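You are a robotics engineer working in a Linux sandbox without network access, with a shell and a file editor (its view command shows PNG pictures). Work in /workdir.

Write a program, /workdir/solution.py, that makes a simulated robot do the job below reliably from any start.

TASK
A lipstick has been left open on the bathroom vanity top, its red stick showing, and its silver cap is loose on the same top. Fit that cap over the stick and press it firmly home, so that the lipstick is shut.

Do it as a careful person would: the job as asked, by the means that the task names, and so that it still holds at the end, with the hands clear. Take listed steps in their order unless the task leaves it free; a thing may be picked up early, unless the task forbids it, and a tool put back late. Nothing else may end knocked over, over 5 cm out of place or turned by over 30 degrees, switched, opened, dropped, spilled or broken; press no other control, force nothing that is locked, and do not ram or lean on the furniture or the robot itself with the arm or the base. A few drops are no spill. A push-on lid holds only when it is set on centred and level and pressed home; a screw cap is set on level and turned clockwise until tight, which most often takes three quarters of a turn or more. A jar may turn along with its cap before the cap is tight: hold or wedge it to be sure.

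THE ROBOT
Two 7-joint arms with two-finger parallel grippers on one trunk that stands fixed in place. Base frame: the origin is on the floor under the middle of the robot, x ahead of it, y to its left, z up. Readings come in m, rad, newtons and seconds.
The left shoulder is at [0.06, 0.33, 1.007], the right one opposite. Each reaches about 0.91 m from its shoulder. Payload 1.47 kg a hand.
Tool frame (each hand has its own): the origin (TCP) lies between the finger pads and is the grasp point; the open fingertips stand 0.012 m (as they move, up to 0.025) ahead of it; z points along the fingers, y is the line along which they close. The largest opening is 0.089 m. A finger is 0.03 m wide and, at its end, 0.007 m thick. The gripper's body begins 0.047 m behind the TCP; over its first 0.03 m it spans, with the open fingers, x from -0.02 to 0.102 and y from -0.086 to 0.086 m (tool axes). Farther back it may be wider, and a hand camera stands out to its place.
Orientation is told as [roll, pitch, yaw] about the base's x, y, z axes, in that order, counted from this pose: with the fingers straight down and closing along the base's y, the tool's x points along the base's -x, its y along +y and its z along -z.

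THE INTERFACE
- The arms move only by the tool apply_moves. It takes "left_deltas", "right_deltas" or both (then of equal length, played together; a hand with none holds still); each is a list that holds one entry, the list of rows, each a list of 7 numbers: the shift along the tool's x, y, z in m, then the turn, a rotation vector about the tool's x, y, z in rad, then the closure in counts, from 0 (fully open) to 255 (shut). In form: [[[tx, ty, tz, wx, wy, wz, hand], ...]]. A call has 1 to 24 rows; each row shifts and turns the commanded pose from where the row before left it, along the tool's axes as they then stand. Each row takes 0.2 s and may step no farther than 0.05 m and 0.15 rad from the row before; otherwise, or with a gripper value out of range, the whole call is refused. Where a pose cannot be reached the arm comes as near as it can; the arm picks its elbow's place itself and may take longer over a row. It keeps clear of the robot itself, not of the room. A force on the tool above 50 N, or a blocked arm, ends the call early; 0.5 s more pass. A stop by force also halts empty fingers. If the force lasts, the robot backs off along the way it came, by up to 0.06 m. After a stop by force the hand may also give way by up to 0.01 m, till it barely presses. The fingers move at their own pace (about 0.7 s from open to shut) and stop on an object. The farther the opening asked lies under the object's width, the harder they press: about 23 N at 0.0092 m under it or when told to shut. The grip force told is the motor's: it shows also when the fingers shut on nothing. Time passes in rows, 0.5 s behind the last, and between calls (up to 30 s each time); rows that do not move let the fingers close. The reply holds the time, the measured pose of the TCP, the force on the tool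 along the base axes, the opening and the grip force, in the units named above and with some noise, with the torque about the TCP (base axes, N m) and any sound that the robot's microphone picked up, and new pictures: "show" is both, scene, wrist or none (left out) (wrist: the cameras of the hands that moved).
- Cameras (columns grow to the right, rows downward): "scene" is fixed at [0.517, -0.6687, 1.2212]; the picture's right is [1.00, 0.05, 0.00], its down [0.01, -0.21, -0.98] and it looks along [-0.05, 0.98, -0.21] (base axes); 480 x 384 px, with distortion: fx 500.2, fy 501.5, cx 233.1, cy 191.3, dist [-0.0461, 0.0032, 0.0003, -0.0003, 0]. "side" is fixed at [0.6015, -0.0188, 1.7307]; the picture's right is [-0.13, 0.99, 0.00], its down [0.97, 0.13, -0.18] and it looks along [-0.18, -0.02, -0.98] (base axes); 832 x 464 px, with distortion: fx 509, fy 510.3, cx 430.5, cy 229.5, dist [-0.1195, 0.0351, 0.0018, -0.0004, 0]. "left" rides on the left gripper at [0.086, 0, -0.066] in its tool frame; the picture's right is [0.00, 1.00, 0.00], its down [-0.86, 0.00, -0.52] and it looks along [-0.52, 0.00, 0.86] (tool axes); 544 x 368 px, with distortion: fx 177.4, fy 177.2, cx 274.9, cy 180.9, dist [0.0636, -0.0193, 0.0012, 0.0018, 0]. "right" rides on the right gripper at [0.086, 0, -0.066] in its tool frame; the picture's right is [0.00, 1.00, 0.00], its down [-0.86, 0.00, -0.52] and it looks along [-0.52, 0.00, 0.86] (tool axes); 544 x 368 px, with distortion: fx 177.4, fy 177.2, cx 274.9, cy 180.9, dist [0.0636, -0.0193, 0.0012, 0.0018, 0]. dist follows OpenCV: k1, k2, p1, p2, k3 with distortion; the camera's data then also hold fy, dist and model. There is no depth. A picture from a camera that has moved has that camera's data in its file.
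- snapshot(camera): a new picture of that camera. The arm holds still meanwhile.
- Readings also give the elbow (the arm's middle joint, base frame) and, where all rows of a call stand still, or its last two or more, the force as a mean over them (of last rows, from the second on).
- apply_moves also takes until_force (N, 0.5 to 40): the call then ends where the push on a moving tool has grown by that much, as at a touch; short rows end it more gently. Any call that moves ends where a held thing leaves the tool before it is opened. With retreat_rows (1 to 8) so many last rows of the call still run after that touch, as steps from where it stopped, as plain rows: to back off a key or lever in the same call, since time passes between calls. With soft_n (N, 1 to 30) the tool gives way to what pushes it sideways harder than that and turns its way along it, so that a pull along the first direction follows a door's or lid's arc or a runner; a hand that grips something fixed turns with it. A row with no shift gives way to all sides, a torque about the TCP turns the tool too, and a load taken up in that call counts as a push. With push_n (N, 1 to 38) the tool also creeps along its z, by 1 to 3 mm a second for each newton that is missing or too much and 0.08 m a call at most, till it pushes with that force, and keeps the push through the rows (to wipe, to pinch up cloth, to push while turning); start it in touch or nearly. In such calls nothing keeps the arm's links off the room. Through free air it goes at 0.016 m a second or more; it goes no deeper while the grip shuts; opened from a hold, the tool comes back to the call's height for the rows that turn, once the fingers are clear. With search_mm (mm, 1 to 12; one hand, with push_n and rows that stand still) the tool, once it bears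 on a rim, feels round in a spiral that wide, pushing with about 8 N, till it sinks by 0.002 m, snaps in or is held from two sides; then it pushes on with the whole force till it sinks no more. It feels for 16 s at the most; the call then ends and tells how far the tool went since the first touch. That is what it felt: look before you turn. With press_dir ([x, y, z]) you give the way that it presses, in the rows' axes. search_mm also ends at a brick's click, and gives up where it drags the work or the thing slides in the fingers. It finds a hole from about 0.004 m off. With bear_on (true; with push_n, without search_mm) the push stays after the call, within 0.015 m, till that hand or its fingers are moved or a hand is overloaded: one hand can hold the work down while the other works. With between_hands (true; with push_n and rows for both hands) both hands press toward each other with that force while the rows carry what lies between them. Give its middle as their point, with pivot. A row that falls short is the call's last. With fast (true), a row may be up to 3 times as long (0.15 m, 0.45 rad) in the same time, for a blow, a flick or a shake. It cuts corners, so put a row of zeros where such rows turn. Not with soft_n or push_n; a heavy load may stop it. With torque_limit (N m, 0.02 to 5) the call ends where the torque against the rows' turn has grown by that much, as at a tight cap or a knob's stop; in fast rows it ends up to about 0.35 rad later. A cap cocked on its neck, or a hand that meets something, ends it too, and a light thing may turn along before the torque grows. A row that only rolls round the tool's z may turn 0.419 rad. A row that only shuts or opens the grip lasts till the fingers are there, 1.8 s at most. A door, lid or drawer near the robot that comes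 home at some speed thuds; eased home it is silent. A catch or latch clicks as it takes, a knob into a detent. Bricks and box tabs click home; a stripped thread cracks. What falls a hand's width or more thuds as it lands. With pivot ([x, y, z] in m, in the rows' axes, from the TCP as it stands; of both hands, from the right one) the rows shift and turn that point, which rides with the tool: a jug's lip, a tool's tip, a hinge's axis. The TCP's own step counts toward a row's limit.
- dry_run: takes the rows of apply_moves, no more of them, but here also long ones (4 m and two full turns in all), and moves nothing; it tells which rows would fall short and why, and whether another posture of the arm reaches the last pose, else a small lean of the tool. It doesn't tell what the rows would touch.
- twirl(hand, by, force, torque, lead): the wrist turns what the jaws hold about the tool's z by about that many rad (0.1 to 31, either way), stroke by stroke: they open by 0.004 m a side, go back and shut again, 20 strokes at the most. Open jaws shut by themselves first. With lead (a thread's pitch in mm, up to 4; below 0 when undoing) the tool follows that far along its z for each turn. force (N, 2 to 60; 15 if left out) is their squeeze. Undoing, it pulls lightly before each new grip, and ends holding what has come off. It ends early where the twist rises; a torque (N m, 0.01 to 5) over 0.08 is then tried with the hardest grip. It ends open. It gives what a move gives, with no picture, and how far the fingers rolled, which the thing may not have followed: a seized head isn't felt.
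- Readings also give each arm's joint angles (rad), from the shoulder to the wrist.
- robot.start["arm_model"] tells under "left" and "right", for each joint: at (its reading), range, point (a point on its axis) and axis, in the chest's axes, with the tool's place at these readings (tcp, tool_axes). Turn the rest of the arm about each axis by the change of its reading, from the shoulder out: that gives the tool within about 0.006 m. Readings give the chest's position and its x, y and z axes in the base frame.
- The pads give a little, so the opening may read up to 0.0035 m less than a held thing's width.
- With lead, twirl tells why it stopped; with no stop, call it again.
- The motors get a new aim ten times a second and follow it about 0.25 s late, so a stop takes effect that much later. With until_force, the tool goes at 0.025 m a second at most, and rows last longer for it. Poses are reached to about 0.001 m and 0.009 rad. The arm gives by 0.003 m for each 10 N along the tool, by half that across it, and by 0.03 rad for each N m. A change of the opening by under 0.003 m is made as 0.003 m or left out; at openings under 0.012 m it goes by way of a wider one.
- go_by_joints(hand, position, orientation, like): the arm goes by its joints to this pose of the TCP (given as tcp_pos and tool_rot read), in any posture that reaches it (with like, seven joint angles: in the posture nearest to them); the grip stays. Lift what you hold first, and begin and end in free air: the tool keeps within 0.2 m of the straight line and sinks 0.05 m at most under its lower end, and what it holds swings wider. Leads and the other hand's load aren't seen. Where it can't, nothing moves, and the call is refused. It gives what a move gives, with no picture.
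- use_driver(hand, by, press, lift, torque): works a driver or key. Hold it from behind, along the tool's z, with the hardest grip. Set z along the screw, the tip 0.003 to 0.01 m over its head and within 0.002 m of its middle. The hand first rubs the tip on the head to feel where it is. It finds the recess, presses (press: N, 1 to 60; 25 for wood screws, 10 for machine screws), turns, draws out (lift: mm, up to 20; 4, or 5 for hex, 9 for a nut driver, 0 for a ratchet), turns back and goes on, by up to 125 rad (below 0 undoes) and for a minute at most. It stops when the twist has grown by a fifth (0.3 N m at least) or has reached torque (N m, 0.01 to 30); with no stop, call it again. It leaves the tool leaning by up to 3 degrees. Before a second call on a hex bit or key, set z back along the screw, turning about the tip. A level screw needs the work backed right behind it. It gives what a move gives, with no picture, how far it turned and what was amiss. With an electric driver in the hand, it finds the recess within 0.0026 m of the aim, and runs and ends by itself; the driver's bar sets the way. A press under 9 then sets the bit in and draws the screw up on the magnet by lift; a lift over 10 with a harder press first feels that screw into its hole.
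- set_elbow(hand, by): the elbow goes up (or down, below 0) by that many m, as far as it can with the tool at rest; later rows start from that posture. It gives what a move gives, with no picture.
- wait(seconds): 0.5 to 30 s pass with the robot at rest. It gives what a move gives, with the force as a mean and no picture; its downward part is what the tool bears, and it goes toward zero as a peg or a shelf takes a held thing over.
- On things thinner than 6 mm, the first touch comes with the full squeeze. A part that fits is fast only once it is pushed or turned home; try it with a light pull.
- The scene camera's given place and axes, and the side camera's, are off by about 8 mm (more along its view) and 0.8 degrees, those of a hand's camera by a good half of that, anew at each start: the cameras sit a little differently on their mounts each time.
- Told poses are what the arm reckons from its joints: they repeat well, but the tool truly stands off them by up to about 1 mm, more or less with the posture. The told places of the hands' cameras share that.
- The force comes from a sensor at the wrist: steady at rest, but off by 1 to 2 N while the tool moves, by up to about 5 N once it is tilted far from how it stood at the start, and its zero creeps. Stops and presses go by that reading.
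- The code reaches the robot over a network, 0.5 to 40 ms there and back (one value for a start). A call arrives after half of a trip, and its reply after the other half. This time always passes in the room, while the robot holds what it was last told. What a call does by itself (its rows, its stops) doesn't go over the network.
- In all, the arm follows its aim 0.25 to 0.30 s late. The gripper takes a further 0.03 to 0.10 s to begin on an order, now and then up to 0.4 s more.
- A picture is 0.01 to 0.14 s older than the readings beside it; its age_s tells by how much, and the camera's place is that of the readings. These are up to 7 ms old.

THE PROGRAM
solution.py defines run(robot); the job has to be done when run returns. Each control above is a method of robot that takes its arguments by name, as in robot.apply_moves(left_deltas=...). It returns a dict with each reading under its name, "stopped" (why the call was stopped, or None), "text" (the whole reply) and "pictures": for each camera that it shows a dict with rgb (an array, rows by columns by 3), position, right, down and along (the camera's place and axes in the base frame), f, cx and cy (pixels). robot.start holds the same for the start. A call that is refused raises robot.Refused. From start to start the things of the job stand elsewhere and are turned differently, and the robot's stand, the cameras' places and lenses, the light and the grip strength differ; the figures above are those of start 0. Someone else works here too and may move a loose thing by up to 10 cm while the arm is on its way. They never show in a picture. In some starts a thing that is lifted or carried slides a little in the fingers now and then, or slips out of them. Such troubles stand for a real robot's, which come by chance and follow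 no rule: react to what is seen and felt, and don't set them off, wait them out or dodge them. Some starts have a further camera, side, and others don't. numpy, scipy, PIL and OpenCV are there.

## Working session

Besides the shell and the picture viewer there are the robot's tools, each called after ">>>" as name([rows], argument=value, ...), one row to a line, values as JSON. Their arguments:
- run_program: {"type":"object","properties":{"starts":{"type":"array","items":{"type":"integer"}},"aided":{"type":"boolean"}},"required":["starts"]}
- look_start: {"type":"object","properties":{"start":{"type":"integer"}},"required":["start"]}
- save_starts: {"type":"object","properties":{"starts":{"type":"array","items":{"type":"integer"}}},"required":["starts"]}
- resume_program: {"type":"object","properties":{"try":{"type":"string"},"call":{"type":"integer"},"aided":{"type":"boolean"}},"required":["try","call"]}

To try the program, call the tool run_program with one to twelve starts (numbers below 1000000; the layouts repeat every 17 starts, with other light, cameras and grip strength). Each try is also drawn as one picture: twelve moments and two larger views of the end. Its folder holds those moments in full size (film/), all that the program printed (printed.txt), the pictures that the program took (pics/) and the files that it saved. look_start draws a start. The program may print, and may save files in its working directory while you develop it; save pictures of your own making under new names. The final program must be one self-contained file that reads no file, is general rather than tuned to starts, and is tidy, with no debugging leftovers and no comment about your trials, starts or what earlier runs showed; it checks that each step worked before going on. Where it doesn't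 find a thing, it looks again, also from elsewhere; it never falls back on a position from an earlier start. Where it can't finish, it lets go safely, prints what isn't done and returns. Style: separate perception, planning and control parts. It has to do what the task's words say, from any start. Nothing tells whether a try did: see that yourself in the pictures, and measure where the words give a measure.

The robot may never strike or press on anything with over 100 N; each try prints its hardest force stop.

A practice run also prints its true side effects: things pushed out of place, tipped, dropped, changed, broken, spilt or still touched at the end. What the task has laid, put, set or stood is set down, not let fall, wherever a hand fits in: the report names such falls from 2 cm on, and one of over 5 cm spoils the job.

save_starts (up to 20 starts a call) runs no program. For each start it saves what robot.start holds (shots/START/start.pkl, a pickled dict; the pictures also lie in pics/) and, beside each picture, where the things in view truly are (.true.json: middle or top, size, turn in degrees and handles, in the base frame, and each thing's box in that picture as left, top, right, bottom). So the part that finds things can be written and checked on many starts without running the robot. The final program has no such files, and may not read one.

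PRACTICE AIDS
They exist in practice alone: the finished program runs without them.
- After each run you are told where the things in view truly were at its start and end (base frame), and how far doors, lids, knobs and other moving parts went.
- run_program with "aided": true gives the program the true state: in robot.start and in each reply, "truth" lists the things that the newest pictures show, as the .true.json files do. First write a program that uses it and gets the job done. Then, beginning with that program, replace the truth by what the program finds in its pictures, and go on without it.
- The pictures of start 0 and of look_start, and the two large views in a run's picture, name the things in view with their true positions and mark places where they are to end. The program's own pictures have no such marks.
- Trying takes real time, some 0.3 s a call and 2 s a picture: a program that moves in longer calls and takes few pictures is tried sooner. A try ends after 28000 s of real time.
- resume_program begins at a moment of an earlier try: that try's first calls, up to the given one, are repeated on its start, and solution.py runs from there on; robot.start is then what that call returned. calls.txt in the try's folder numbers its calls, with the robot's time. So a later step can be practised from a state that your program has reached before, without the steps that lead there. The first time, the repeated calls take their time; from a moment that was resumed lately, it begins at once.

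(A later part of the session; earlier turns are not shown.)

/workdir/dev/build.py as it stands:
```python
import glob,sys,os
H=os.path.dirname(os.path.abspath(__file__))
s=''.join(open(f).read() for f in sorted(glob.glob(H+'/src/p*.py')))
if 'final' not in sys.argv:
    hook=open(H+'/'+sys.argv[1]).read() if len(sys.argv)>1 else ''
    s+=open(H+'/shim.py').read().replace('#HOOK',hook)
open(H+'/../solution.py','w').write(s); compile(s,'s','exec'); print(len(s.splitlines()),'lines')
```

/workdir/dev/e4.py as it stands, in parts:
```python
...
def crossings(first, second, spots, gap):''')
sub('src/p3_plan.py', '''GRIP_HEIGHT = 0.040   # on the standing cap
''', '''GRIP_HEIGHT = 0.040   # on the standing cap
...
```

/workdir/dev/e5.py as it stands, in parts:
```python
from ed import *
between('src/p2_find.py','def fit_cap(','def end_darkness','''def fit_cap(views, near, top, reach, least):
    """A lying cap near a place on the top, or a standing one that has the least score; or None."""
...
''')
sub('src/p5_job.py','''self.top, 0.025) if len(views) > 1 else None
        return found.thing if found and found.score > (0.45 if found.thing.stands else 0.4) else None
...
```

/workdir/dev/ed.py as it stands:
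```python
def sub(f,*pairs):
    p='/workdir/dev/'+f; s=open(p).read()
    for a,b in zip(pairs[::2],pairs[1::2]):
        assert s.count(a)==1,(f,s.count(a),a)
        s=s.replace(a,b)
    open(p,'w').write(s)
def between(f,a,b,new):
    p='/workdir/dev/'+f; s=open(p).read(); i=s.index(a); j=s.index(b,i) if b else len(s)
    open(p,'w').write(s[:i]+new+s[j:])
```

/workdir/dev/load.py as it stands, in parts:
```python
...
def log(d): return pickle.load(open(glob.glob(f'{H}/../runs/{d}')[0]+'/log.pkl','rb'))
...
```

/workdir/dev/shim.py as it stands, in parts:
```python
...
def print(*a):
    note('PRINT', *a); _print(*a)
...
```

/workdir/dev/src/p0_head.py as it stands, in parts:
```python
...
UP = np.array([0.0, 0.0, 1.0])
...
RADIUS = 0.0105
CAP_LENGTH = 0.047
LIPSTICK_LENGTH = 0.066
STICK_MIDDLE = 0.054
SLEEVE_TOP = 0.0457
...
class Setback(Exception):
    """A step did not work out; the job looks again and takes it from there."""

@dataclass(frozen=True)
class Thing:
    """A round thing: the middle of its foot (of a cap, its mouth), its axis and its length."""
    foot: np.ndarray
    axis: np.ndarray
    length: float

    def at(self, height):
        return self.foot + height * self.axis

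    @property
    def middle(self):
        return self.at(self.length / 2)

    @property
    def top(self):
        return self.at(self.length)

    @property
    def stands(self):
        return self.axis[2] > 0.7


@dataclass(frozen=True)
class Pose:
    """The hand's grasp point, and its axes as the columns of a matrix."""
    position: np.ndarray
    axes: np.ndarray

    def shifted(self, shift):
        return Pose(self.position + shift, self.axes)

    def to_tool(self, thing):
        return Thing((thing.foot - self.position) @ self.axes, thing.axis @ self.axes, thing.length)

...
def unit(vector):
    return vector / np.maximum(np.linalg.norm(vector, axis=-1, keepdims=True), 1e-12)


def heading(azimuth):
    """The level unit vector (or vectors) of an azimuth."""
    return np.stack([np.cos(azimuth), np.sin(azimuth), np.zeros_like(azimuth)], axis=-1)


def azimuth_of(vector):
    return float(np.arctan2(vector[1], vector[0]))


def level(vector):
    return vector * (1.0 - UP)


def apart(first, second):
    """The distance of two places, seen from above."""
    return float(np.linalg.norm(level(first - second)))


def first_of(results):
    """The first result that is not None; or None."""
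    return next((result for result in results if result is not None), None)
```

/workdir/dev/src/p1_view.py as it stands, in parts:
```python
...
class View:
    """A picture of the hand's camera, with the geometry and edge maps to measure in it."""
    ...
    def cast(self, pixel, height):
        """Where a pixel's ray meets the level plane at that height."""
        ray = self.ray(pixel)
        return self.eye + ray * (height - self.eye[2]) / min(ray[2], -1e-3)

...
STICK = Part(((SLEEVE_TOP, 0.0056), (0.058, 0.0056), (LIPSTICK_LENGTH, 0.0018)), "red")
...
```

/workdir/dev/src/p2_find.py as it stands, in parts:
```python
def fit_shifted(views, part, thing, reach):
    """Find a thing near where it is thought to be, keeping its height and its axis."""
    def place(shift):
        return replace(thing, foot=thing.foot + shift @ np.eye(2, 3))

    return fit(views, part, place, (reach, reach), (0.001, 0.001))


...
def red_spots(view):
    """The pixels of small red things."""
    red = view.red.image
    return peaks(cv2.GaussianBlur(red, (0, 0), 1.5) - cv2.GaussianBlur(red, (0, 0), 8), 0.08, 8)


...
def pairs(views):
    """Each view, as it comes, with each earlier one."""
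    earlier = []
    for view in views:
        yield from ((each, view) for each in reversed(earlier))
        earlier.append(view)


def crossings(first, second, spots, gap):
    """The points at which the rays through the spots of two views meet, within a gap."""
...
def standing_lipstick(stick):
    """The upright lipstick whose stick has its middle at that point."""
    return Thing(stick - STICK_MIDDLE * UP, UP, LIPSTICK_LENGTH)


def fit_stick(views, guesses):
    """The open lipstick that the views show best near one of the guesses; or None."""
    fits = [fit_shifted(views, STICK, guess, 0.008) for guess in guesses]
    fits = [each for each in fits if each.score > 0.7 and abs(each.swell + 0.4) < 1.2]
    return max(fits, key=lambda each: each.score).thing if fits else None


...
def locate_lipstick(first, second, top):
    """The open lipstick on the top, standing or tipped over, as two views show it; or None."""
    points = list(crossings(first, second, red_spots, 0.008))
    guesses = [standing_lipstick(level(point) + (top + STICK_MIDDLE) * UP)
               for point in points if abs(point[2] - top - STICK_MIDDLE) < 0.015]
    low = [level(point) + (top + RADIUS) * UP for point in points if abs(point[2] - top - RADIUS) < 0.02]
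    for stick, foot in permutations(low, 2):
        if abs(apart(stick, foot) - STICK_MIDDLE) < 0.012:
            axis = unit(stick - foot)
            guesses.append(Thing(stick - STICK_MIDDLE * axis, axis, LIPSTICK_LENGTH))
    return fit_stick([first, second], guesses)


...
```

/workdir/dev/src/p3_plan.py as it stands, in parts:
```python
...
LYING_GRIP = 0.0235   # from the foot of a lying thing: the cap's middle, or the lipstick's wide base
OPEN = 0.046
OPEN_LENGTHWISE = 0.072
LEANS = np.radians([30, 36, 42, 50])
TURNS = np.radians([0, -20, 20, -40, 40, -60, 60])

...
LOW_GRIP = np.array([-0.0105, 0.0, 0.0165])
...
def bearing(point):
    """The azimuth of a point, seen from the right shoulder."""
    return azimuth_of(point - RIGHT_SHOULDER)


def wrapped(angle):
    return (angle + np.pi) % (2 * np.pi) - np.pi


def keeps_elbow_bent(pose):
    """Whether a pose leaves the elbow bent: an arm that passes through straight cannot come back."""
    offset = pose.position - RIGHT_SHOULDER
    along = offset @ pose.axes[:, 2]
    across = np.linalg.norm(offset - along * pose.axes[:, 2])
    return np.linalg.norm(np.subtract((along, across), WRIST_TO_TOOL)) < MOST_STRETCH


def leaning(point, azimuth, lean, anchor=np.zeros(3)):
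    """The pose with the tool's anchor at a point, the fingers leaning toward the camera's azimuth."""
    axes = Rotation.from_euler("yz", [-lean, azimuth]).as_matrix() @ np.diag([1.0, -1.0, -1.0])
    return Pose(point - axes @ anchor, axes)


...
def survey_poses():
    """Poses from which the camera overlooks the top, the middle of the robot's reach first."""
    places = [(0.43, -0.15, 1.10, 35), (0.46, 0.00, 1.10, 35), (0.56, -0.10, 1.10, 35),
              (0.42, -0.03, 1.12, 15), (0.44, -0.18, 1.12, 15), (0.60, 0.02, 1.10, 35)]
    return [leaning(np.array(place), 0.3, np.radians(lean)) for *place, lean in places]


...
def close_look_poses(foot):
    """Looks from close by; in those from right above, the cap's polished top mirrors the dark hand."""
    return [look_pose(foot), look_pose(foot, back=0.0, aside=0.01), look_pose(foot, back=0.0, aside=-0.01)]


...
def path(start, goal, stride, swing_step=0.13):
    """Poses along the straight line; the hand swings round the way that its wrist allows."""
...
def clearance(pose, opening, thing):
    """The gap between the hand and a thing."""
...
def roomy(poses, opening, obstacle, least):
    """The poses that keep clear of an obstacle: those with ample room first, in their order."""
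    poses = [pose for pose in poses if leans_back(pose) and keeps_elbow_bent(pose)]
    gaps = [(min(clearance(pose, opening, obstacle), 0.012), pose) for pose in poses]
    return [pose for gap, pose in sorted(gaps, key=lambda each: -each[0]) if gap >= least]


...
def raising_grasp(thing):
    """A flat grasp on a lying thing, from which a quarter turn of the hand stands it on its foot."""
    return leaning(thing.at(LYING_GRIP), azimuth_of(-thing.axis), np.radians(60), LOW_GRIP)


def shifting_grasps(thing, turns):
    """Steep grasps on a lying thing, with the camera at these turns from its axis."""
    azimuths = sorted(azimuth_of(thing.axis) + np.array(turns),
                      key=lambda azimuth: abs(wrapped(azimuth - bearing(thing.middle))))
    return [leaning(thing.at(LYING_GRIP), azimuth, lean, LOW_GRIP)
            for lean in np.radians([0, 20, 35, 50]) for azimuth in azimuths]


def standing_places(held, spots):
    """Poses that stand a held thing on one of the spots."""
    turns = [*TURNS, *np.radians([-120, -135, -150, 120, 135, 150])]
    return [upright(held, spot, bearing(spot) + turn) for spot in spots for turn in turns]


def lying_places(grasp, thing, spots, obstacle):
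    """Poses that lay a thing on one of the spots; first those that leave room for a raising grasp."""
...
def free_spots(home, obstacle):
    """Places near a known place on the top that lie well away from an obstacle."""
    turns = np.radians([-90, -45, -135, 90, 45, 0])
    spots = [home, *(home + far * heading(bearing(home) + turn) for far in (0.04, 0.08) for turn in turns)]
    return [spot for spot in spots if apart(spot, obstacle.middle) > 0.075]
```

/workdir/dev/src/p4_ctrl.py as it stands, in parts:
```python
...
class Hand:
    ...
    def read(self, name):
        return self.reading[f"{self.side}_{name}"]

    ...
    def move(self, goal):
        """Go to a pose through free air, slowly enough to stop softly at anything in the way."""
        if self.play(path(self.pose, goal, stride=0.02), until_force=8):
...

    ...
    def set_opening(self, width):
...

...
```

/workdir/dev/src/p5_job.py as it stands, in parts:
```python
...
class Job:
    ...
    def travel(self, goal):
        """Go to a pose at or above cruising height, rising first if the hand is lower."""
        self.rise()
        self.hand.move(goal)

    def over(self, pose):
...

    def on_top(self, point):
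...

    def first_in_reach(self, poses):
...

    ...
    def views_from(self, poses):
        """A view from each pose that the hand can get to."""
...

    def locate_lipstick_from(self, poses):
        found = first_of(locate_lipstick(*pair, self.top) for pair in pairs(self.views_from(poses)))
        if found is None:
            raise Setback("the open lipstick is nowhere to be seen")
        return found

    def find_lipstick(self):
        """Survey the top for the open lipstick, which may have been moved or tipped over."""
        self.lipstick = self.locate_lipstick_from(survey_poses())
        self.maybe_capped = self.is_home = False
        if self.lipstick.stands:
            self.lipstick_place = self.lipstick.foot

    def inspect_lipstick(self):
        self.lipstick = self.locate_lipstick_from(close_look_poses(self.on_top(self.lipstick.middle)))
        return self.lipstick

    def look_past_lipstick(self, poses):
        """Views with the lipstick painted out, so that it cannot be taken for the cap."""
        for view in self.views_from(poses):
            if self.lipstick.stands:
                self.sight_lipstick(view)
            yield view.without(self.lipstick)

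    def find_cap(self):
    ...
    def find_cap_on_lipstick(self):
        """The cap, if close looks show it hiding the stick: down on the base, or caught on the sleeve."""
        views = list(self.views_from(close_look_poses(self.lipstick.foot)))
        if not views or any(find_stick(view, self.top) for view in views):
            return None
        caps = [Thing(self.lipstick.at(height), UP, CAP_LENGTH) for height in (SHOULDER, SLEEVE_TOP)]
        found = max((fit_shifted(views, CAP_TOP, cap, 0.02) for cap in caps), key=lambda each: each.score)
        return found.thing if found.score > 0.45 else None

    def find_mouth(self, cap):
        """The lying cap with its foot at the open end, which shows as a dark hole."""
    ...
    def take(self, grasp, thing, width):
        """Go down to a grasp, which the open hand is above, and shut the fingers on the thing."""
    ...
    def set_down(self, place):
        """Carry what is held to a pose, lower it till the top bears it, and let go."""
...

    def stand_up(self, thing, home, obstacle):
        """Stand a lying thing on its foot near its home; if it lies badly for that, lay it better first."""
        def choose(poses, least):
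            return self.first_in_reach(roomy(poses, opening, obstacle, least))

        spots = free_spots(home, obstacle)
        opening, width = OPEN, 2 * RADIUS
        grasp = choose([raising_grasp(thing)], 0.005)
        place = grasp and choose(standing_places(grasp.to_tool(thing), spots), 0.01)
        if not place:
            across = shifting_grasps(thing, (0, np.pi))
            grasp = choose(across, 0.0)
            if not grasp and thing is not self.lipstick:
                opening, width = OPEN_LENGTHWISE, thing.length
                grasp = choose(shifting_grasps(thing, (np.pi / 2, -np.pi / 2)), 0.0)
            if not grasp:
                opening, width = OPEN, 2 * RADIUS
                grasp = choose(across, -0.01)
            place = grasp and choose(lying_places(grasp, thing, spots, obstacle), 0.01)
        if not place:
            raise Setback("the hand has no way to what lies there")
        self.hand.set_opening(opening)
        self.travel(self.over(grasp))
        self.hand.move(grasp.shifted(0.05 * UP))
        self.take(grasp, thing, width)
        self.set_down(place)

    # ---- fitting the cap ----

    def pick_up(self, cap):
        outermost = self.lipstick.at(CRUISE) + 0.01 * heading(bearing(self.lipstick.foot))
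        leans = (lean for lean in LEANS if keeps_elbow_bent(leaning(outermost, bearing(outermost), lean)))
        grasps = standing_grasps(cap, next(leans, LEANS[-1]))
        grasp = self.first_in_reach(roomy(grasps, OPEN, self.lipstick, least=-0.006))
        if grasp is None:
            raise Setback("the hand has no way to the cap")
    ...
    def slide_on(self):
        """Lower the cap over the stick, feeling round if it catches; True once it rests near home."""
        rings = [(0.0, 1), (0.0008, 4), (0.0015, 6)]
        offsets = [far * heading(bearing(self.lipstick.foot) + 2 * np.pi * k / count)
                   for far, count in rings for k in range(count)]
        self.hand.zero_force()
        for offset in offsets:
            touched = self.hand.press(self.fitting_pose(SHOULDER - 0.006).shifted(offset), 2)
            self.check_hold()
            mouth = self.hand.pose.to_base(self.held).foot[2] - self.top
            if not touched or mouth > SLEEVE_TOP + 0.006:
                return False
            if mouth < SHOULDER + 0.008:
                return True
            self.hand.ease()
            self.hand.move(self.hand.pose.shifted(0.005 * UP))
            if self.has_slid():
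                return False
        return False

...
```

View /workdir/view/a.png

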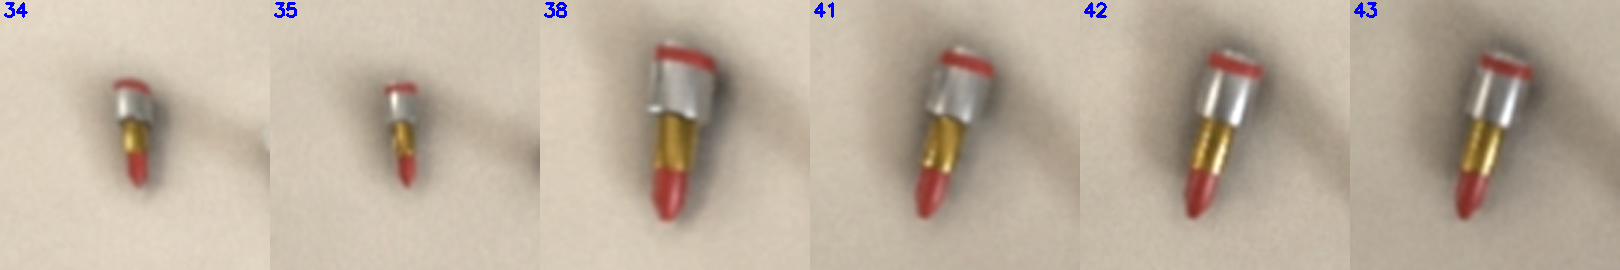

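```bash
cd /workdir/dev; cat > e6.py <<'EOF'
from ed import *
between('src/p2_find.py','    points = list(crossings(first, second, red_spots, 0.008))','    return fit_stick([first, second], guesses)','''    spots = red_spots(second)
    guesses = [standing_lipstick(second.cast(pixel, top + STICK_MIDDLE)) for pixel in spots]
    for stick_pixel, foot_pixel in permutations(spots, 2):
        stick, foot = second.cast(stick_pixel, top + RADIUS), second.cast(foot_pixel, top + 1.6 * RADIUS)
        if abs(apart(stick, foot) - STICK_MIDDLE) < 0.014:
            axis = unit(level(stick - foot))
            guesses.append(Thing(stick - STICK_MIDDLE * axis, axis, LIPSTICK_LENGTH))
''')
sub('src/p3_plan.py','''OPEN = 0.046
OPEN_LENGTHWISE = 0.072
''','''OPEN = 0.046
OPEN_ASKEW = 0.060
OPEN_LENGTHWISE = 0.072
''')
between('src/p3_plan.py','def shifting_grasps(','def standing_places','''def shifting_grasps(thing, azimuth):
    """Steep grasps on a lying thing, with the camera toward an azimuth or away from it."""
    azimuths = sorted((azimuth, azimuth + np.pi), key=lambda each: abs(wrapped(each - bearing(thing.middle))))
    return [leaning(thing.at(LYING_GRIP), azimuth, lean, LOW_GRIP)
            for lean in np.radians([0, 20, 35, 50]) for azimuth in azimuths]


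''')
open('src/p3_plan.py','a').write('''@dataclass(frozen=True)
class Transfer:
    """A grasp, the opening for it, the width of what it takes, and poses in which to leave that."""
    grasp: Pose
    opening: float
    width: float
    places: list


def transfers(thing, home, obstacle, firm_ends):
    """Ways to stand a lying thing up near its home; then ways to lay it better for that.

    Fingers that come askew turn the thing as they shut. Only one with firm ends is taken by them.
    """
    spots = free_spots(home, obstacle)
    for grasp in roomy([raising_grasp(thing)], OPEN, obstacle, 0.005):
        places = standing_places(grasp.to_tool(thing), spots)
        yield Transfer(grasp, OPEN, 2 * RADIUS, roomy(places, OPEN, obstacle, 0.01))
    grips = [(0, 0, OPEN, 2 * RADIUS), *[(0, 90, OPEN_LENGTHWISE, thing.length)] * firm_ends,
             *((skew, 0, OPEN_ASKEW, 2 * RADIUS) for skew in (20, -20, 35, -35))]
    for least, (skew, turn, opening, width) in product((0.0, -0.008), grips):
        azimuth = azimuth_of(thing.axis) + np.radians(skew)
        turned = Thing(thing.at(LYING_GRIP) - LYING_GRIP * heading(azimuth), heading(azimuth), thing.length)
        for grasp in roomy(shifting_grasps(turned, azimuth + np.radians(turn)), opening, obstacle, least):
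            places = lying_places(grasp, turned, spots, obstacle)
            yield Transfer(grasp, opening, width, roomy(places, opening, obstacle, 0.01))


''')
between('src/p5_job.py','    def stand_up(','    # ---- fitting the cap','''    def stand_up(self, thing, home, obstacle):
        """Stand a lying thing on its foot near its home; if it lies badly for that, lay it better."""
        for transfer in transfers(thing, home, obstacle, firm_ends=thing.length == CAP_LENGTH):
            place = self.first_in_reach([transfer.grasp]) and self.first_in_reach(transfer.places)
            if place:
                break
        else:
            raise Setback("the hand has no way to what lies there")
        self.hand.set_opening(transfer.opening)
        self.travel(self.over(transfer.grasp))
        self.hand.move(transfer.grasp.shifted(0.05 * UP))
        self.take(transfer.grasp, thing, transfer.width)
        self.set_down(place)

''')
between('src/p5_job.py','    def locate_lipstick_from(','    def look_past_lipstick','''    def find_lipstick(self):
        """Survey the top for the open lipstick, which may have been moved or tipped over."""
        found = first_of(locate_lipstick(*pair, self.top) for pair in pairs(self.views_from(survey_poses())))
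        if found is None:
            raise Setback("the open lipstick is nowhere to be seen")
        self.lipstick, self.maybe_capped, self.is_home = found, False, False
        if found.stands:
            self.lipstick_place = found.foot

    def inspect_lipstick(self):
        """The lying lipstick, as close looks show it."""
        views = list(self.views_from(close_look_poses(self.on_top(self.lipstick.middle))))
        found = fit_stick(views, [self.lipstick]) if views else None
        if found is None:
            raise Setback("the lipstick no longer lies where it was")
        return found

''')
sub('src/p5_job.py','''        return found.thing if found.score > 0.45 else None

    def find_mouth''','''        return found.thing if found.score > 0.6 else None

    def find_mouth''',
'''            if not touched or mouth > SLEEVE_TOP + 0.006:
                return False
''','''            if not touched:
                raise Setback("the cap met no lipstick")
            if mouth > SLEEVE_TOP + 0.006:
                return False
''')
EOF
python e6.py; python build.py; cat > t12.py <<'EOF'
from load import *
import re
def cal(r):
    t=open(r+'/notes.txt').read(); g=re.findall(r'= calibrate \(\[(.*?)\], \[(.*?)\]',t)[-1]
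    return np.array(g[0].split(),float)/1e3, float(g[1].split()[2])/1e3-STICK_MIDDLE
def show(t,T): return t and ((t.middle-T['centre'])*1e3,round(np.degrees(azimuth_of(t.axis))),bool(t.stands))
if __name__=='__main__':
  for d in sorted(glob.glob('../runs/013_start*'))+['../runs/014_start5']:
    L=log(os.path.basename(d)); m,top=cal(d); ls=L[-6:] if '013' in d else [L[i] for i in (34,35,36,41,42,43)]
    V=[View(l['pic'],m) for l in ls]; T=ls[-1]['truth']['lipstick']
    print(d[8:],'yaw',T['yaw'])
    for a,b in ((0,1),(1,2),(0,2)):
        t=locate_lipstick(V[a],V[b],top)
        print('    ',a,b,show(t,T),'close',t and show(fit_stick(V[3:],[t]),T))
  for r in sorted(glob.glob('../runs/01[0124]_*')):
    L=log(os.path.basename(r)); m,top=cal(r)
    f=locate_lipstick(View(L[0]['pic'],m),View(L[1]['pic'],m),top); print(r[8:],f and (f.middle-L[0]['truth']['lipstick']['centre'])*1e3,end='; ')
EOF
python t12.py; cat > t13.py <<'EOF'
from load import *
from collections import Counter
rng=np.random.default_rng(0); C=Counter(); bad=[]
for i in range(600):
    lip=Thing(np.array([rng.uniform(.53,.735),rng.uniform(-.02,.12),.86]),UP,.066)
    home=np.array([rng.uniform(.53,.58),rng.uniform(-.09,.01),.86])
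    if apart(home,lip.foot)<.064: continue
    c=lip.foot+rng.uniform(.022,.13)*heading(rng.uniform(0,6.28))+RADIUS*UP; ax=heading(rng.uniform(0,6.28)); cap=Thing(c-ax*.0235,ax,CAP_LENGTH)
    if min(apart(cap.at(h),lip.foot) for h in np.linspace(.005,.042,9))<.021: continue
    t=next((t for t in transfers(cap,home,lip,True) if t.places and keeps_elbow_bent(t.grasp.shifted((.975-t.grasp.position[2])*UP))),None)
    k=t and (t.opening,round(np.degrees(np.arccos(-t.grasp.axes[2,2])))==60,clearance(t.grasp,t.opening,lip)>=0); C[k]+=1
    if not t: bad.append([*c[:2],*lip.foot[:2],np.degrees(azimuth_of(ax))])
print(C); print(np.array(bad)[:25])
EOF
python t13.py
```

```text
1299 lines
013_start17 yaw -46.0
     0 1 None close None
     1 2 (array([ 6.6 ,  1.46, -0.33]), 44, False) close (array([ 1.55, -1.14, -0.33]), 44, False)
     0 2 None close None
013_start18 yaw -143.0
     0 1 (array([-0.39,  1.06,  1.13]), 122, False) close (array([-1.43,  0.91,  1.13]), 122, False)
     1 2 (array([0.91, 1.67, 1.13]), 125, False) close (array([-0.34,  1.64,  1.13]), 125, False)
     0 2 (array([-0.01,  2.89,  1.13]), 125, False) close (array([-0.34,  1.64,  1.13]), 125, False)
013_start22 yaw -169.0
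     0 1 (array([-0.49,  2.31, -0.63]), 100, False) close (array([ 0.14, -0.13, -0.63]), 100, False)
     1 2 (array([-0.67,  2.32, -0.63]), 99, False) close (array([-0.12, -0.18, -0.63]), 99, False)
     0 2 None close None
013_start25 yaw 87.0
     0 1 (array([ 5.51, -3.03, -1.04]), 0, False) close (array([-0.76, -0.93, -1.04]), 0, False)
     1 2 (array([ 3.16, -0.94, -1.04]), -3, False) close (array([-0.74,  0.37, -1.04]), -3, False)
     0 2 (array([ 2.96, -1.79, -1.04]), -3, False) close (array([-0.74,  0.37, -1.04]), -3, False)
013_start27 yaw 52.0
     0 1 (array([-0.  , -1.44, -2.29]), -37, False) close (array([-1.82, -1.77, -2.29]), -37, False)
     1 2 (array([-0.96, -0.62, -2.29]), -37, False) close (array([-1.71, -1.63, -2.29]), -37, False)
     0 2 (array([-0.92, -0.54, -2.29]), -37, False) close (array([-1.71, -1.63, -2.29]), -37, False)
014_start5 yaw 111.0
     0 1 (array([ 1.63, -2.61, -0.39]), -163, False) close (array([ 0.34, -2.95, -0.39]), -163, False)
     1 2 (array([ 1.2 , -1.64, -0.39]), -161, False) close (array([ 0.06, -1.84, -0.39]), -161, False)
     0 2 (array([ 1.77, -1.62, -0.39]), -161, False) close (array([ 0.01, -1.86, -0.39]), -161, False)
010_start0 [ 1.6  -1.47 -1.78]; 010_start1 [ 0.17 -0.99 -1.54]; 010_start2 [-0.74  0.74 -2.21]; 010_start3 [ 0.85 -1.58 -1.44]; 011_start1 [-0.66 -1.19 -1.52]; 011_start10 [ 0.88 -0.29 -0.71]; 011_start11 [ 0.12 -0.49 -0.62]; 011_start12 [-1.36  1.66 -0.55]; 011_start4 [-0.79 -1.15 -1.11]; 011_start5 [ 0.98 -0.38 -1.36]; 011_start6 [ 0.86  0.82 -1.23]; 011_start7 None; 011_start8 [ 0.    0.02 -0.73]; 011_start9 [ 1.    3.96 -0.75]; 012_start11 [ 0.11 -1.43 -0.12]; 012_start12 [ 1.26 -0.47 -0.86]; 012_start13 [-1.69  1.19 -2.16]; 012_start14 [-0.48  0.81 -1.63]; 012_start15 [-0.76 -1.01 -1.8 ]; 012_start16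 [ 2.18 -1.57 -0.4 ]; 012_start7 None; 014_start0 [ 1.12 -0.03 -0.97]; 014_start1 [-0.5  -0.47 -0.72]; 014_start2 [-0.3  -1.04 -2.41]; 014_start3 [-1.13 -2.15 -1.69]; 014_start4 [-1.   -1.16 -1.42]; 014_start5 [ 1.09 -0.86 -0.89]; 014_start6 [ 1.05  0.64 -1.45]; 014_start7 None; /workdir/dev/t13.py:11: RuntimeWarning: invalid value encountered in arccos
  k=t and (t.opening,round(np.degrees(np.arccos(-t.grasp.axes[2,2])))==60,clearance(t.grasp,t.opening,lip)>=0); C[k]+=1
Traceback (most recent call last):
  File "/workdir/dev/t13.py", line 11, in <module>
    k=t and (t.opening,round(np.degrees(np.arccos(-t.grasp.axes[2,2])))==60,clearance(t.grasp,t.opening,lip)>=0); C[k]+=1
                       ~~~~~^^^^^^^^^^^^^^^^^^^^^^^^^^^^^^^^^^^^^^^^^^^
ValueError: cannot convert float NaN to integer
```

```bash
cd /workdir/dev; sed -i 's/round(np.degrees(np.arccos(-t.grasp.axes\[2,2\])))==60/bool(abs(t.grasp.axes[2,2]+.5)<.01)/' t13.py; python t13.py; cat > t14.py <<'EOF'
from t12 import *
for r,ids in (('014_start7',(0,1)),('012_start7',(0,1))):
    L=log(r); m,top=cal('../runs/'+r); V=[View(L[i]['pic'],m) for i in ids]; T=Thing(foot(L[0],'lipstick')+(top-.86)*UP,UP,.066)
    for vs in ([V[0]],[V[1]],V):
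        f=fit_shifted(vs,STICK,T,.008); print(r,f.score,f.swell,(f.thing.foot-T.foot)*1e3)
    print([V[1].cast(p,top+STICK_MIDDLE) for p in red_spots(V[1])], [l['stack'][-1] for l in L[:4]])
EOF
python t14.py
```

```text
Counter({(0.046, False, True): 195, (0.072, False, True): 88, (0.046, True, True): 79, None: 58, (0.06, False, True): 45, (0.06, False, False): 20, (0.072, False, False): 13, (0.046, False, False): 9})
[[   0.74    0.1     0.72    0.09  -47.37]
 [   0.68    0.11    0.68    0.08 -153.33]
 [   0.75    0.19    0.7     0.09  -90.78]
 [   0.71    0.11    0.61    0.06  -45.08]
 [   0.76    0.01    0.72    0.02  -36.99]
 [   0.75    0.13    0.73    0.09  155.54]
 [   0.69    0.09    0.67    0.06   43.86]
 [   0.71    0.18    0.72    0.09  138.58]
 [   0.73    0.14    0.73    0.09  -82.  ]
 [   0.72    0.12    0.65    0.05 -114.83]
 [   0.62    0.07    0.6     0.05  -71.8 ]
 [   0.79    0.21    0.72    0.11   93.62]
 [   0.72    0.04    0.69    0.06  117.86]
 [   0.78    0.17    0.71    0.09   29.3 ]
 [   0.75    0.02    0.7     0.03   13.62]
 [   0.77    0.17    0.65    0.11 -105.52]
 [   0.73    0.04    0.68    0.03 -107.8 ]
 [   0.82   -0.04    0.73   -0.01  131.23]
 [   0.81    0.09    0.72    0.09   18.86]
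 [   0.64    0.15    0.63    0.12   -6.2 ]
 [   0.73   -0.02    0.71    0.     58.9 ]
 [   0.72    0.02    0.68    0.05  165.1 ]
 [   0.58    0.12    0.56    0.1   -66.98]
 [   0.69    0.1     0.71    0.07   22.61]
 [   0.6     0.08    0.57    0.08  106.58]]
014_start7 0.40200811035020023 -0.14496144792628635 [-0.04 -0.95  0.  ]
014_start7 0.9281985502281133 -0.47338885512634865 [-1.08 -0.52  0.  ]
014_start7 0.41940774012630005 -0.4076687090747214 [-0.71 -0.66  0.  ]
[array([0.73, 0.04, 0.91])] ['pairs', 'pairs', 'pairs', 'calibrate_camera']
012_start7 0.3628672654845156 -0.013976957522128382 [-0.85 -0.85  0.  ]
012_start7 0.9232394692406674 -0.4613126362292851 [-1.45 -0.26  0.  ]
012_start7 0.376407603280259 -0.40298911792251374 [-1.46 -0.4   0.  ]
[array([0.73, 0.04, 0.91])] ['calibrate_camera', 'calibrate_camera', 'calibrate_camera', 'calibrate_camera']
```

>>> run_program(starts=[100,101,102,103,104,105,106,107,108,109,110,111], aided=true)

```text
start 100: the program ran to its end; ended at 157 s after 111 calls; force stops 0; side effects: none; picture: runs/015_start100/film.png
truly, at the start (base frame, m): lipstick middle [0.561, 0.021, 0.893], turned 146.0 degrees; vanity light switch middle [0.706, 0.283, 1.196], turned to -0.0 degrees (shut 0.0, open 44.0); lipstick cap middle [0.58, -0.04, 0.883], turned -90.0 degrees; exhaust fan switch middle [0.754, 0.283, 1.196], turned to -0.0 degrees (shut 0.0, open 44.0)
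truly, at the end (base frame, m): lipstick middle [0.56, 0.021, 0.893], turned 146.0 degrees; lipstick cap middle [0.56, 0.021, 0.91], turned -124.0 degrees; left tip-out tray middle [0.473, -0.223, 0.717], turned to -0.0 degrees (shut 0.0, open 40.0); vanity light switch middle [0.706, 0.283, 1.196], turned to -0.0 degrees (shut 0.0, open 44.0)
truly, parts that move: vanity light switch turns from 0 (shut) to 44 (open) degrees: -0 at the start, -0 to -0 on the way, -0 at the end; exhaust fan switch turns from 0 (shut) to 44 (open) degrees: -0 at the start, -0 to -0 on the way, -0 at the end; left tip-out tray turns from 0 (shut) to 40 (open) degrees: -0 at the start, -0 to -0 on the way, -0 at the end; hand soap bottle pump slides from 0 (shut) to 8 (open) mm: -0 at the start, -0 to -0 on the way, -0 at the end; left vanity drawer slides from 0 (shut) to 328 (open) mm: 0 at the start, 0 to 0 on the way, 0 at the end; basin stopper slides from 0 (shut) to 15 (open) mm: 0 at the start, 0 to 0 on the way, 0 at the end
Done: the cap is on the lipstick and pressed home.
pics 22 t 156.7 real 412

start 101: the program ran to its end; ended at 237 s after 147 calls; force stops 0; side effects: none; picture: runs/015_start101/film.png
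truly, at the start (base frame, m): lipstick middle [0.668, 0.068, 0.893], turned -93.0 degrees; lipstick cap middle [0.58, -0.09, 0.883], turned -90.0 degrees
truly, at the end (base frame, m): lipstick middle [0.668, 0.068, 0.893], turned -94.0 degrees; lipstick cap middle [0.668, 0.068, 0.91], turned -84.0 degrees; left tip-out tray middle [0.473, -0.273, 0.717], turned to -0.0 degrees (shut 0.0, open 40.0)
truly, parts that move: left tip-out tray turns from 0 (shut) to 40 (open) degrees: -0 at the start, -0 to -0 on the way, -0 at the end; left vanity drawer slides from 0 (shut) to 328 (open) mm: 0 at the start, 0 to 0 on the way, 0 at the end; basin stopper slides from 0 (shut) to 15 (open) mm: 0 at the start, 0 to 0 on the way, 0 at the end
Setback: a move was stopped (stopped in row 3 (right hand): the held thing left the tool; the commanded pose is now the measured one).
Done: the cap is on the lipstick and pressed home.
pics 31 t 237.0 real 569

start 102: the program ran to its end; ended at 177 s after 116 calls; force stops 0; side effects: none; picture: runs/015_start102/film.png
truly, at the start (base frame, m): lipstick middle [0.668, 0.058, 0.893], turned -74.0 degrees; vanity light switch middle [0.706, 0.233, 1.196], turned to -0.0 degrees (shut 0.0, open 44.0); lipstick cap middle [0.58, -0.09, 0.883], turned -90.0 degrees; exhaust fan switch middle [0.754, 0.233, 1.196], turned to -0.0 degrees (shut 0.0, open 44.0); left tip-out tray middle [0.473, -0.273, 0.717], turned to -0.0 degrees (shut 0.0, open 40.0)
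truly, at the end (base frame, m): lipstick middle [0.668, 0.057, 0.893], turned -74.0 degrees; lipstick cap middle [0.668, 0.057, 0.91], turned -82.0 degrees; left tip-out tray middle [0.473, -0.273, 0.717], turned to -0.0 degrees (shut 0.0, open 40.0); vanity light switch middle [0.706, 0.233, 1.196], turned to -0.0 degrees (shut 0.0, open 44.0)
truly, parts that move: vanity light switch turns from 0 (shut) to 44 (open) degrees: -0 at the start, -0 to -0 on the way, -0 at the end; exhaust fan switch turns from 0 (shut) to 44 (open) degrees: -0 at the start, -0 to -0 on the way, -0 at the end; left tip-out tray turns from 0 (shut) to 40 (open) degrees: -0 at the start, -0 to -0 on the way, -0 at the end; left vanity drawer slides from 0 (shut) to 328 (open) mm: 0 at the start, 0 to 0 on the way, 0 at the end; basin stopper slides from 0 (shut) to 15 (open) mm: 0 at the start, 0 to 0 on the way, 0 at the end
Done: the cap is on the lipstick and pressed home.
pics 22 t 176.8 real 468

start 103: the program ran to its end; ended at 167 s after 115 calls; force stops 0; side effects: none; picture: runs/015_start103/film.png
truly, at the start (base frame, m): lipstick middle [0.643, 0.064, 0.893], turned -170.0 degrees; lipstick cap middle [0.58, -0.04, 0.883], turned -90.0 degrees; vanity light switch middle [0.706, 0.283, 1.196], turned to -0.0 degrees (shut 0.0, open 44.0); exhaust fan switch middle [0.754, 0.283, 1.196], turned to -0.0 degrees (shut 0.0, open 44.0)
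truly, at the end (base frame, m): lipstick middle [0.643, 0.064, 0.893], turned -171.0 degrees; lipstick cap middle [0.643, 0.064, 0.91], turned -87.0 degrees; left tip-out tray middle [0.473, -0.223, 0.717], turned to -0.0 degrees (shut 0.0, open 40.0); vanity light switch middle [0.706, 0.283, 1.196], turned to -0.0 degrees (shut 0.0, open 44.0)
truly, parts that move: vanity light switch turns from 0 (shut) to 44 (open) degrees: -0 at the start, -0 to -0 on the way, -0 at the end; exhaust fan switch turns from 0 (shut) to 44 (open) degrees: -0 at the start, -0 to -0 on the way, -0 at the end; left tip-out tray turns from 0 (shut) to 40 (open) degrees: -0 at the start, -0 to -0 on the way, -0 at the end; hand soap bottle pump slides from 0 (shut) to 8 (open) mm: -0 at the start, -0 to -0 on the way, -0 at the end; left vanity drawer slides from 0 (shut) to 328 (open) mm: 0 at the start, 0 to 0 on the way, 0 at the end; basin stopper slides from 0 (shut) to 15 (open) mm: 0 at the start, 0 to 0 on the way, 0 at the end
Done: the cap is on the lipstick and pressed home.
pics 22 t 167.4 real 447

start 104: the program ran to its end; ended at 179 s after 116 calls; force stops 0; side effects: none; picture: runs/015_start104/film.png
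truly, at the start (base frame, m): lipstick middle [0.735, -0.018, 0.893], turned -86.0 degrees; vanity light switch middle [0.706, 0.283, 1.196], turned to -0.0 degrees (shut 0.0, open 44.0); lipstick cap middle [0.58, -0.04, 0.883], turned -90.0 degrees; exhaust fan switch middle [0.754, 0.283, 1.196], turned to -0.0 degrees (shut 0.0, open 44.0)
truly, at the end (base frame, m): lipstick middle [0.735, -0.018, 0.893], turned -87.0 degrees; lipstick cap middle [0.735, -0.018, 0.91], turned -95.0 degrees; left tip-out tray middle [0.473, -0.223, 0.717], turned to -0.0 degrees (shut 0.0, open 40.0); vanity light switch middle [0.706, 0.283, 1.196], turned to -0.0 degrees (shut 0.0, open 44.0)
truly, parts that move: vanity light switch turns from 0 (shut) to 44 (open) degrees: -0 at the start, -0 to -0 on the way, -0 at the end; exhaust fan switch turns from 0 (shut) to 44 (open) degrees: -0 at the start, -0 to -0 on the way, -0 at the end; left tip-out tray turns from 0 (shut) to 40 (open) degrees: -0 at the start, -0 to -0 on the way, -0 at the end; left vanity drawer slides from 0 (shut) to 328 (open) mm: 0 at the start, 0 to 0 on the way, 0 at the end; faucet lever turns from 0 (shut) to 25 (open) degrees: -0 at the start, -0 to -0 on the way, -0 at the end; basin stopper slides from 0 (shut) to 15 (open) mm: 0 at the start, 0 to 0 on the way, 0 at the end
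Done: the cap is on the lipstick and pressed home.
pics 22 t 179.2 real 475

start 105: the program ran to its end; ended at 183 s after 116 calls; force stops 0; side effects: none; picture: runs/015_start105/film.png
truly, at the start (base frame, m): lipstick middle [0.734, 0.032, 0.893], turned 173.0 degrees; vanity light switch middle [0.706, 0.233, 1.196], turned to -0.0 degrees (shut 0.0, open 44.0); lipstick cap middle [0.58, -0.09, 0.883], turned -90.0 degrees; exhaust fan switch middle [0.754, 0.233, 1.196], turned to -0.0 degrees (shut 0.0, open 44.0)
truly, at the end (base frame, m): lipstick middle [0.733, 0.031, 0.893], turned 173.0 degrees; lipstick cap middle [0.733, 0.031, 0.91], turned -86.0 degrees; left tip-out tray middle [0.473, -0.273, 0.717], turned to -0.0 degrees (shut 0.0, open 40.0); vanity light switch middle [0.706, 0.233, 1.196], turned to -0.0 degrees (shut 0.0, open 44.0)
truly, parts that move: vanity light switch turns from 0 (shut) to 44 (open) degrees: -0 at the start, -0 to -0 on the way, -0 at the end; exhaust fan switch turns from 0 (shut) to 44 (open) degrees: -0 at the start, -0 to -0 on the way, -0 at the end; left tip-out tray turns from 0 (shut) to 40 (open) degrees: -0 at the start, -0 to -0 on the way, -0 at the end; hand soap bottle pump slides from 0 (shut) to 8 (open) mm: -0 at the start, -0 to -0 on the way, -0 at the end; left vanity drawer slides from 0 (shut) to 328 (open) mm: 0 at the start, 0 to 0 on the way, 0 at the end; basin stopper slides from 0 (shut) to 15 (open) mm: 0 at the start, 0 to 0 on the way, 0 at the end
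Done: the cap is on the lipstick and pressed home.
pics 22 t 183.3 real 452

start 106: the program ran to its end; ended at 161 s after 111 calls; force stops 0; side effects: none; picture: runs/015_start106/film.png
truly, at the start (base frame, m): lipstick middle [0.572, 0.002, 0.893], turned 14.0 degrees; vanity light switch middle [0.706, 0.233, 1.196], turned to -0.0 degrees (shut 0.0, open 44.0); lipstick cap middle [0.58, -0.09, 0.883], turned -90.0 degrees
truly, at the end (base frame, m): lipstick middle [0.572, 0.002, 0.893], turned 14.0 degrees; lipstick cap middle [0.572, 0.002, 0.91], turned -82.0 degrees; left tip-out tray middle [0.473, -0.273, 0.717], turned to -0.0 degrees (shut 0.0, open 40.0); vanity light switch middle [0.706, 0.233, 1.196], turned to -0.0 degrees (shut 0.0, open 44.0)
truly, parts that move: vanity light switch turns from 0 (shut) to 44 (open) degrees: -0 at the start, -0 to -0 on the way, -0 at the end; left tip-out tray turns from 0 (shut) to 40 (open) degrees: -0 at the start, -0 to -0 on the way, -0 at the end; left vanity drawer slides from 0 (shut) to 328 (open) mm: 0 at the start, 0 to 0 on the way, 0 at the end; hand soap bottle pump slides from 0 (shut) to 8 (open) mm: -0 at the start, -0 to -0 on the way, -0 at the end; basin stopper slides from 0 (shut) to 15 (open) mm: 0 at the start, 0 to 0 on the way, 0 at the end
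Done: the cap is on the lipstick and pressed home.
pics 22 t 161.0 real 422

start 107: the program ran to its end; ended at 169 s after 115 calls; force stops 0; side effects: none; picture: runs/015_start107/film.png
truly, at the start (base frame, m): lipstick middle [0.613, 0.077, 0.893], turned 136.0 degrees; vanity light switch middle [0.706, 0.283, 1.196], turned to -0.0 degrees (shut 0.0, open 44.0); lipstick cap middle [0.58, -0.04, 0.883], turned -90.0 degrees; exhaust fan switch middle [0.754, 0.283, 1.196], turned to -0.0 degrees (shut 0.0, open 44.0)
truly, at the end (base frame, m): lipstick middle [0.614, 0.077, 0.893], turned 134.0 degrees; lipstick cap middle [0.614, 0.077, 0.91], turned -88.0 degrees; left tip-out tray middle [0.473, -0.223, 0.717], turned to -0.0 degrees (shut 0.0, open 40.0); vanity light switch middle [0.706, 0.283, 1.196], turned to -0.0 degrees (shut 0.0, open 44.0)
truly, parts that move: vanity light switch turns from 0 (shut) to 44 (open) degrees: -0 at the start, -0 to -0 on the way, -0 at the end; exhaust fan switch turns from 0 (shut) to 44 (open) degrees: -0 at the start, -0 to -0 on the way, -0 at the end; left tip-out tray turns from 0 (shut) to 40 (open) degrees: -0 at the start, -0 to -0 on the way, -0 at the end; left vanity drawer slides from 0 (shut) to 328 (open) mm: 0 at the start, 0 to 0 on the way, 0 at the end; basin stopper slides from 0 (shut) to 15 (open) mm: 0 at the start, 0 to 0 on the way, 0 at the end
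Done: the cap is on the lipstick and pressed home.
pics 22 t 169.2 real 460

start 108: the program ran to its end; ended at 180 s after 132 calls; force stops 0; side effects: none; picture: runs/015_start108/film.png
truly, at the start (base frame, m): lipstick middle [0.554, 0.026, 0.893], turned -27.0 degrees; lipstick cap middle [0.58, -0.04, 0.883], turned -90.0 degrees; vanity light switch middle [0.706, 0.283, 1.196], turned to -0.0 degrees (shut 0.0, open 44.0); left tip-out tray middle [0.473, -0.223, 0.717], turned to -0.0 degrees (shut 0.0, open 40.0)
truly, at the end (base frame, m): lipstick middle [0.553, 0.025, 0.893], turned -27.0 degrees; lipstick cap middle [0.553, 0.025, 0.91], turned -99.0 degrees; left tip-out tray middle [0.473, -0.223, 0.717], turned to -0.0 degrees (shut 0.0, open 40.0); vanity light switch middle [0.706, 0.283, 1.196], turned to -0.0 degrees (shut 0.0, open 44.0)
truly, parts that move: vanity light switch turns from 0 (shut) to 44 (open) degrees: -0 at the start, -0 to -0 on the way, -0 at the end; left tip-out tray turns from 0 (shut) to 40 (open) degrees: -0 at the start, -0 to -0 on the way, -0 at the end; left vanity drawer slides from 0 (shut) to 328 (open) mm: 0 at the start, 0 to 0 on the way, 0 at the end; hand soap bottle pump slides from 0 (shut) to 8 (open) mm: -0 at the start, -0 to -0 on the way, -0 at the end; basin stopper slides from 0 (shut) to 15 (open) mm: 0 at the start, 0 to 0 on the way, 0 at the end
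Done: the cap is on the lipstick and pressed home.
pics 25 t 180.3 real 491

start 109: the program ran to its end; ended at 1196 s after 564 calls; force stops 0; side effects: none; picture: runs/015_start109/film.png
truly, at the start (base frame, m): lipstick middle [0.729, 0.04, 0.893], turned -179.0 degrees; lipstick cap middle [0.58, -0.04, 0.883], turned -90.0 degrees; vanity light switch middle [0.706, 0.283, 1.196], turned to -0.0 degrees (shut 0.0, open 44.0); exhaust fan switch middle [0.754, 0.283, 1.196], turned to -0.0 degrees (shut 0.0, open 44.0); left tip-out tray middle [0.473, -0.223, 0.717], turned to -0.0 degrees (shut 0.0, open 40.0)
truly, at the end (base frame, m): lipstick middle [0.729, 0.04, 0.893], turned -178.0 degrees; left tip-out tray middle [0.473, -0.223, 0.717], turned to -0.0 degrees (shut 0.0, open 40.0); lipstick cap middle [0.729, 0.04, 0.91], turned 94.0 degrees; vanity light switch middle [0.706, 0.283, 1.196], turned to -0.0 degrees (shut 0.0, open 44.0)
truly, parts that move: vanity light switch turns from 0 (shut) to 44 (open) degrees: -0 at the start, -0 to -0 on the way, -0 at the end; exhaust fan switch turns from 0 (shut) to 44 (open) degrees: -0 at the start, -0 to -0 on the way, -0 at the end; left tip-out tray turns from 0 (shut) to 40 (open) degrees: -0 at the start, -0 to -0 on the way, -0 at the end; hand soap bottle pump slides from 0 (shut) to 8 (open) mm: -0 at the start, -0 to -0 on the way, -0 at the end; left vanity drawer slides from 0 (shut) to 328 (open) mm: 0 at the start, 0 to 0 on the way, 0 at the end; basin stopper slides from 0 (shut) to 15 (open) mm: 0 at the start, 0 to 0 on the way, 0 at the end
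Setback: a move was stopped (stopped in row 6 (right hand): the held thing left the tool; the commanded pose is now the measured one).
Setback: a move was stopped (stopped in row 2 (right hand): the held thing left the tool; the commanded pose is now the measured one).
Setback: a move was stopped (stopped in row 23 (right hand): the held thing left the tool; the commanded pose is now the measured one).
Setback: a move was stopped (stopped in row 5 (right hand): the held thing left the tool; the commanded pose is now the measured one).
Setback: a move was stopped (stopped in row 9 (right hand): the held thing left the tool; the commanded pose is now the measured one).
Setback: a move was stopped (stopped in row 12 (right hand): the held thing left the tool; the commanded pose is now the measured one).
Setback: a move was stopped (stopped in row 2 (right hand): the held thing left the tool; the commanded pose is now the measured one).
Done: the cap is on the lipstick and pressed home.
pics 133 t 1195.6 real 2317

start 110: the program ran to its end; ended at 178 s after 117 calls; force stops 0; side effects: none; picture: runs/015_start110/film.png
truly, at the start (base frame, m): lipstick middle [0.671, 0.048, 0.893], turned 61.0 degrees; vanity light switch middle [0.656, 0.333, 1.196], turned to -0.0 degrees (shut 0.0, open 44.0); exhaust fan switch middle [0.704, 0.333, 1.196], turned to -0.0 degrees (shut 0.0, open 44.0); lipstick cap middle [0.53, 0.01, 0.883], turned -90.0 degrees; left tip-out tray middle [0.423, -0.173, 0.717], turned to -0.0 degrees (shut 0.0, open 40.0); left vanity drawer middle [0.576, 0.196, 0.706], slid to 0.0 (shut 0.0, open 0.328)
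truly, at the end (base frame, m): lipstick middle [0.671, 0.047, 0.893], turned 61.0 degrees; lipstick cap middle [0.671, 0.047, 0.91], turned -96.0 degrees; left tip-out tray middle [0.423, -0.173, 0.717], turned to -0.0 degrees (shut 0.0, open 40.0); vanity light switch middle [0.656, 0.333, 1.196], turned to -0.0 degrees (shut 0.0, open 44.0); exhaust fan switch middle [0.704, 0.333, 1.196], turned to -0.0 degrees (shut 0.0, open 44.0)
truly, parts that move: vanity light switch turns from 0 (shut) to 44 (open) degrees: -0 at the start, -0 to -0 on the way, -0 at the end; exhaust fan switch turns from 0 (shut) to 44 (open) degrees: -0 at the start, -0 to -0 on the way, -0 at the end; left tip-out tray turns from 0 (shut) to 40 (open) degrees: -0 at the start, -0 to -0 on the way, -0 at the end; left vanity drawer slides from 0 (shut) to 328 (open) mm: 0 at the start, 0 to 0 on the way, 0 at the end; hand soap bottle pump slides from 0 (shut) to 8 (open) mm: -0 at the start, -0 to -0 on the way, -0 at the end; basin stopper slides from 0 (shut) to 15 (open) mm: 0 at the start, 0 to 0 on the way, 0 at the end
Done: the cap is on the lipstick and pressed home.
pics 22 t 177.6 real 463

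start 111: the program ran to its end; ended at 179 s after 116 calls; force stops 0; side effects: none; picture: runs/015_start111/film.png
truly, at the start (base frame, m): lipstick middle [0.698, 0.043, 0.893], turned -65.0 degrees; vanity light switch middle [0.706, 0.283, 1.196], turned to -0.0 degrees (shut 0.0, open 44.0); lipstick cap middle [0.58, -0.04, 0.883], turned -90.0 degrees; exhaust fan switch middle [0.754, 0.283, 1.196], turned to -0.0 degrees (shut 0.0, open 44.0)
truly, at the end (base frame, m): lipstick middle [0.698, 0.042, 0.893], turned -65.0 degrees; lipstick cap middle [0.698, 0.042, 0.91], turned -90.0 degrees; left tip-out tray middle [0.473, -0.222, 0.717], turned to -0.0 degrees (shut 0.0, open 40.0); vanity light switch middle [0.706, 0.283, 1.196], turned to -0.0 degrees (shut 0.0, open 44.0)
truly, parts that move: vanity light switch turns from 0 (shut) to 44 (open) degrees: -0 at the start, -0 to -0 on the way, -0 at the end; exhaust fan switch turns from 0 (shut) to 44 (open) degrees: -0 at the start, -0 to -0 on the way, -0 at the end; left tip-out tray turns from 0 (shut) to 40 (open) degrees: -0 at the start, -0 to -0 on the way, -0 at the end; hand soap bottle pump slides from 0 (shut) to 8 (open) mm: -0 at the start, -0 to -0 on the way, -0 at the end; left vanity drawer slides from 0 (shut) to 328 (open) mm: 0 at the start, 0 to 0 on the way, 0 at the end; basin stopper slides from 0 (shut) to 15 (open) mm: 0 at the start, 0 to 0 on the way, 0 at the end
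Done: the cap is on the lipstick and pressed home.
pics 22 t 179.4 real 474
```

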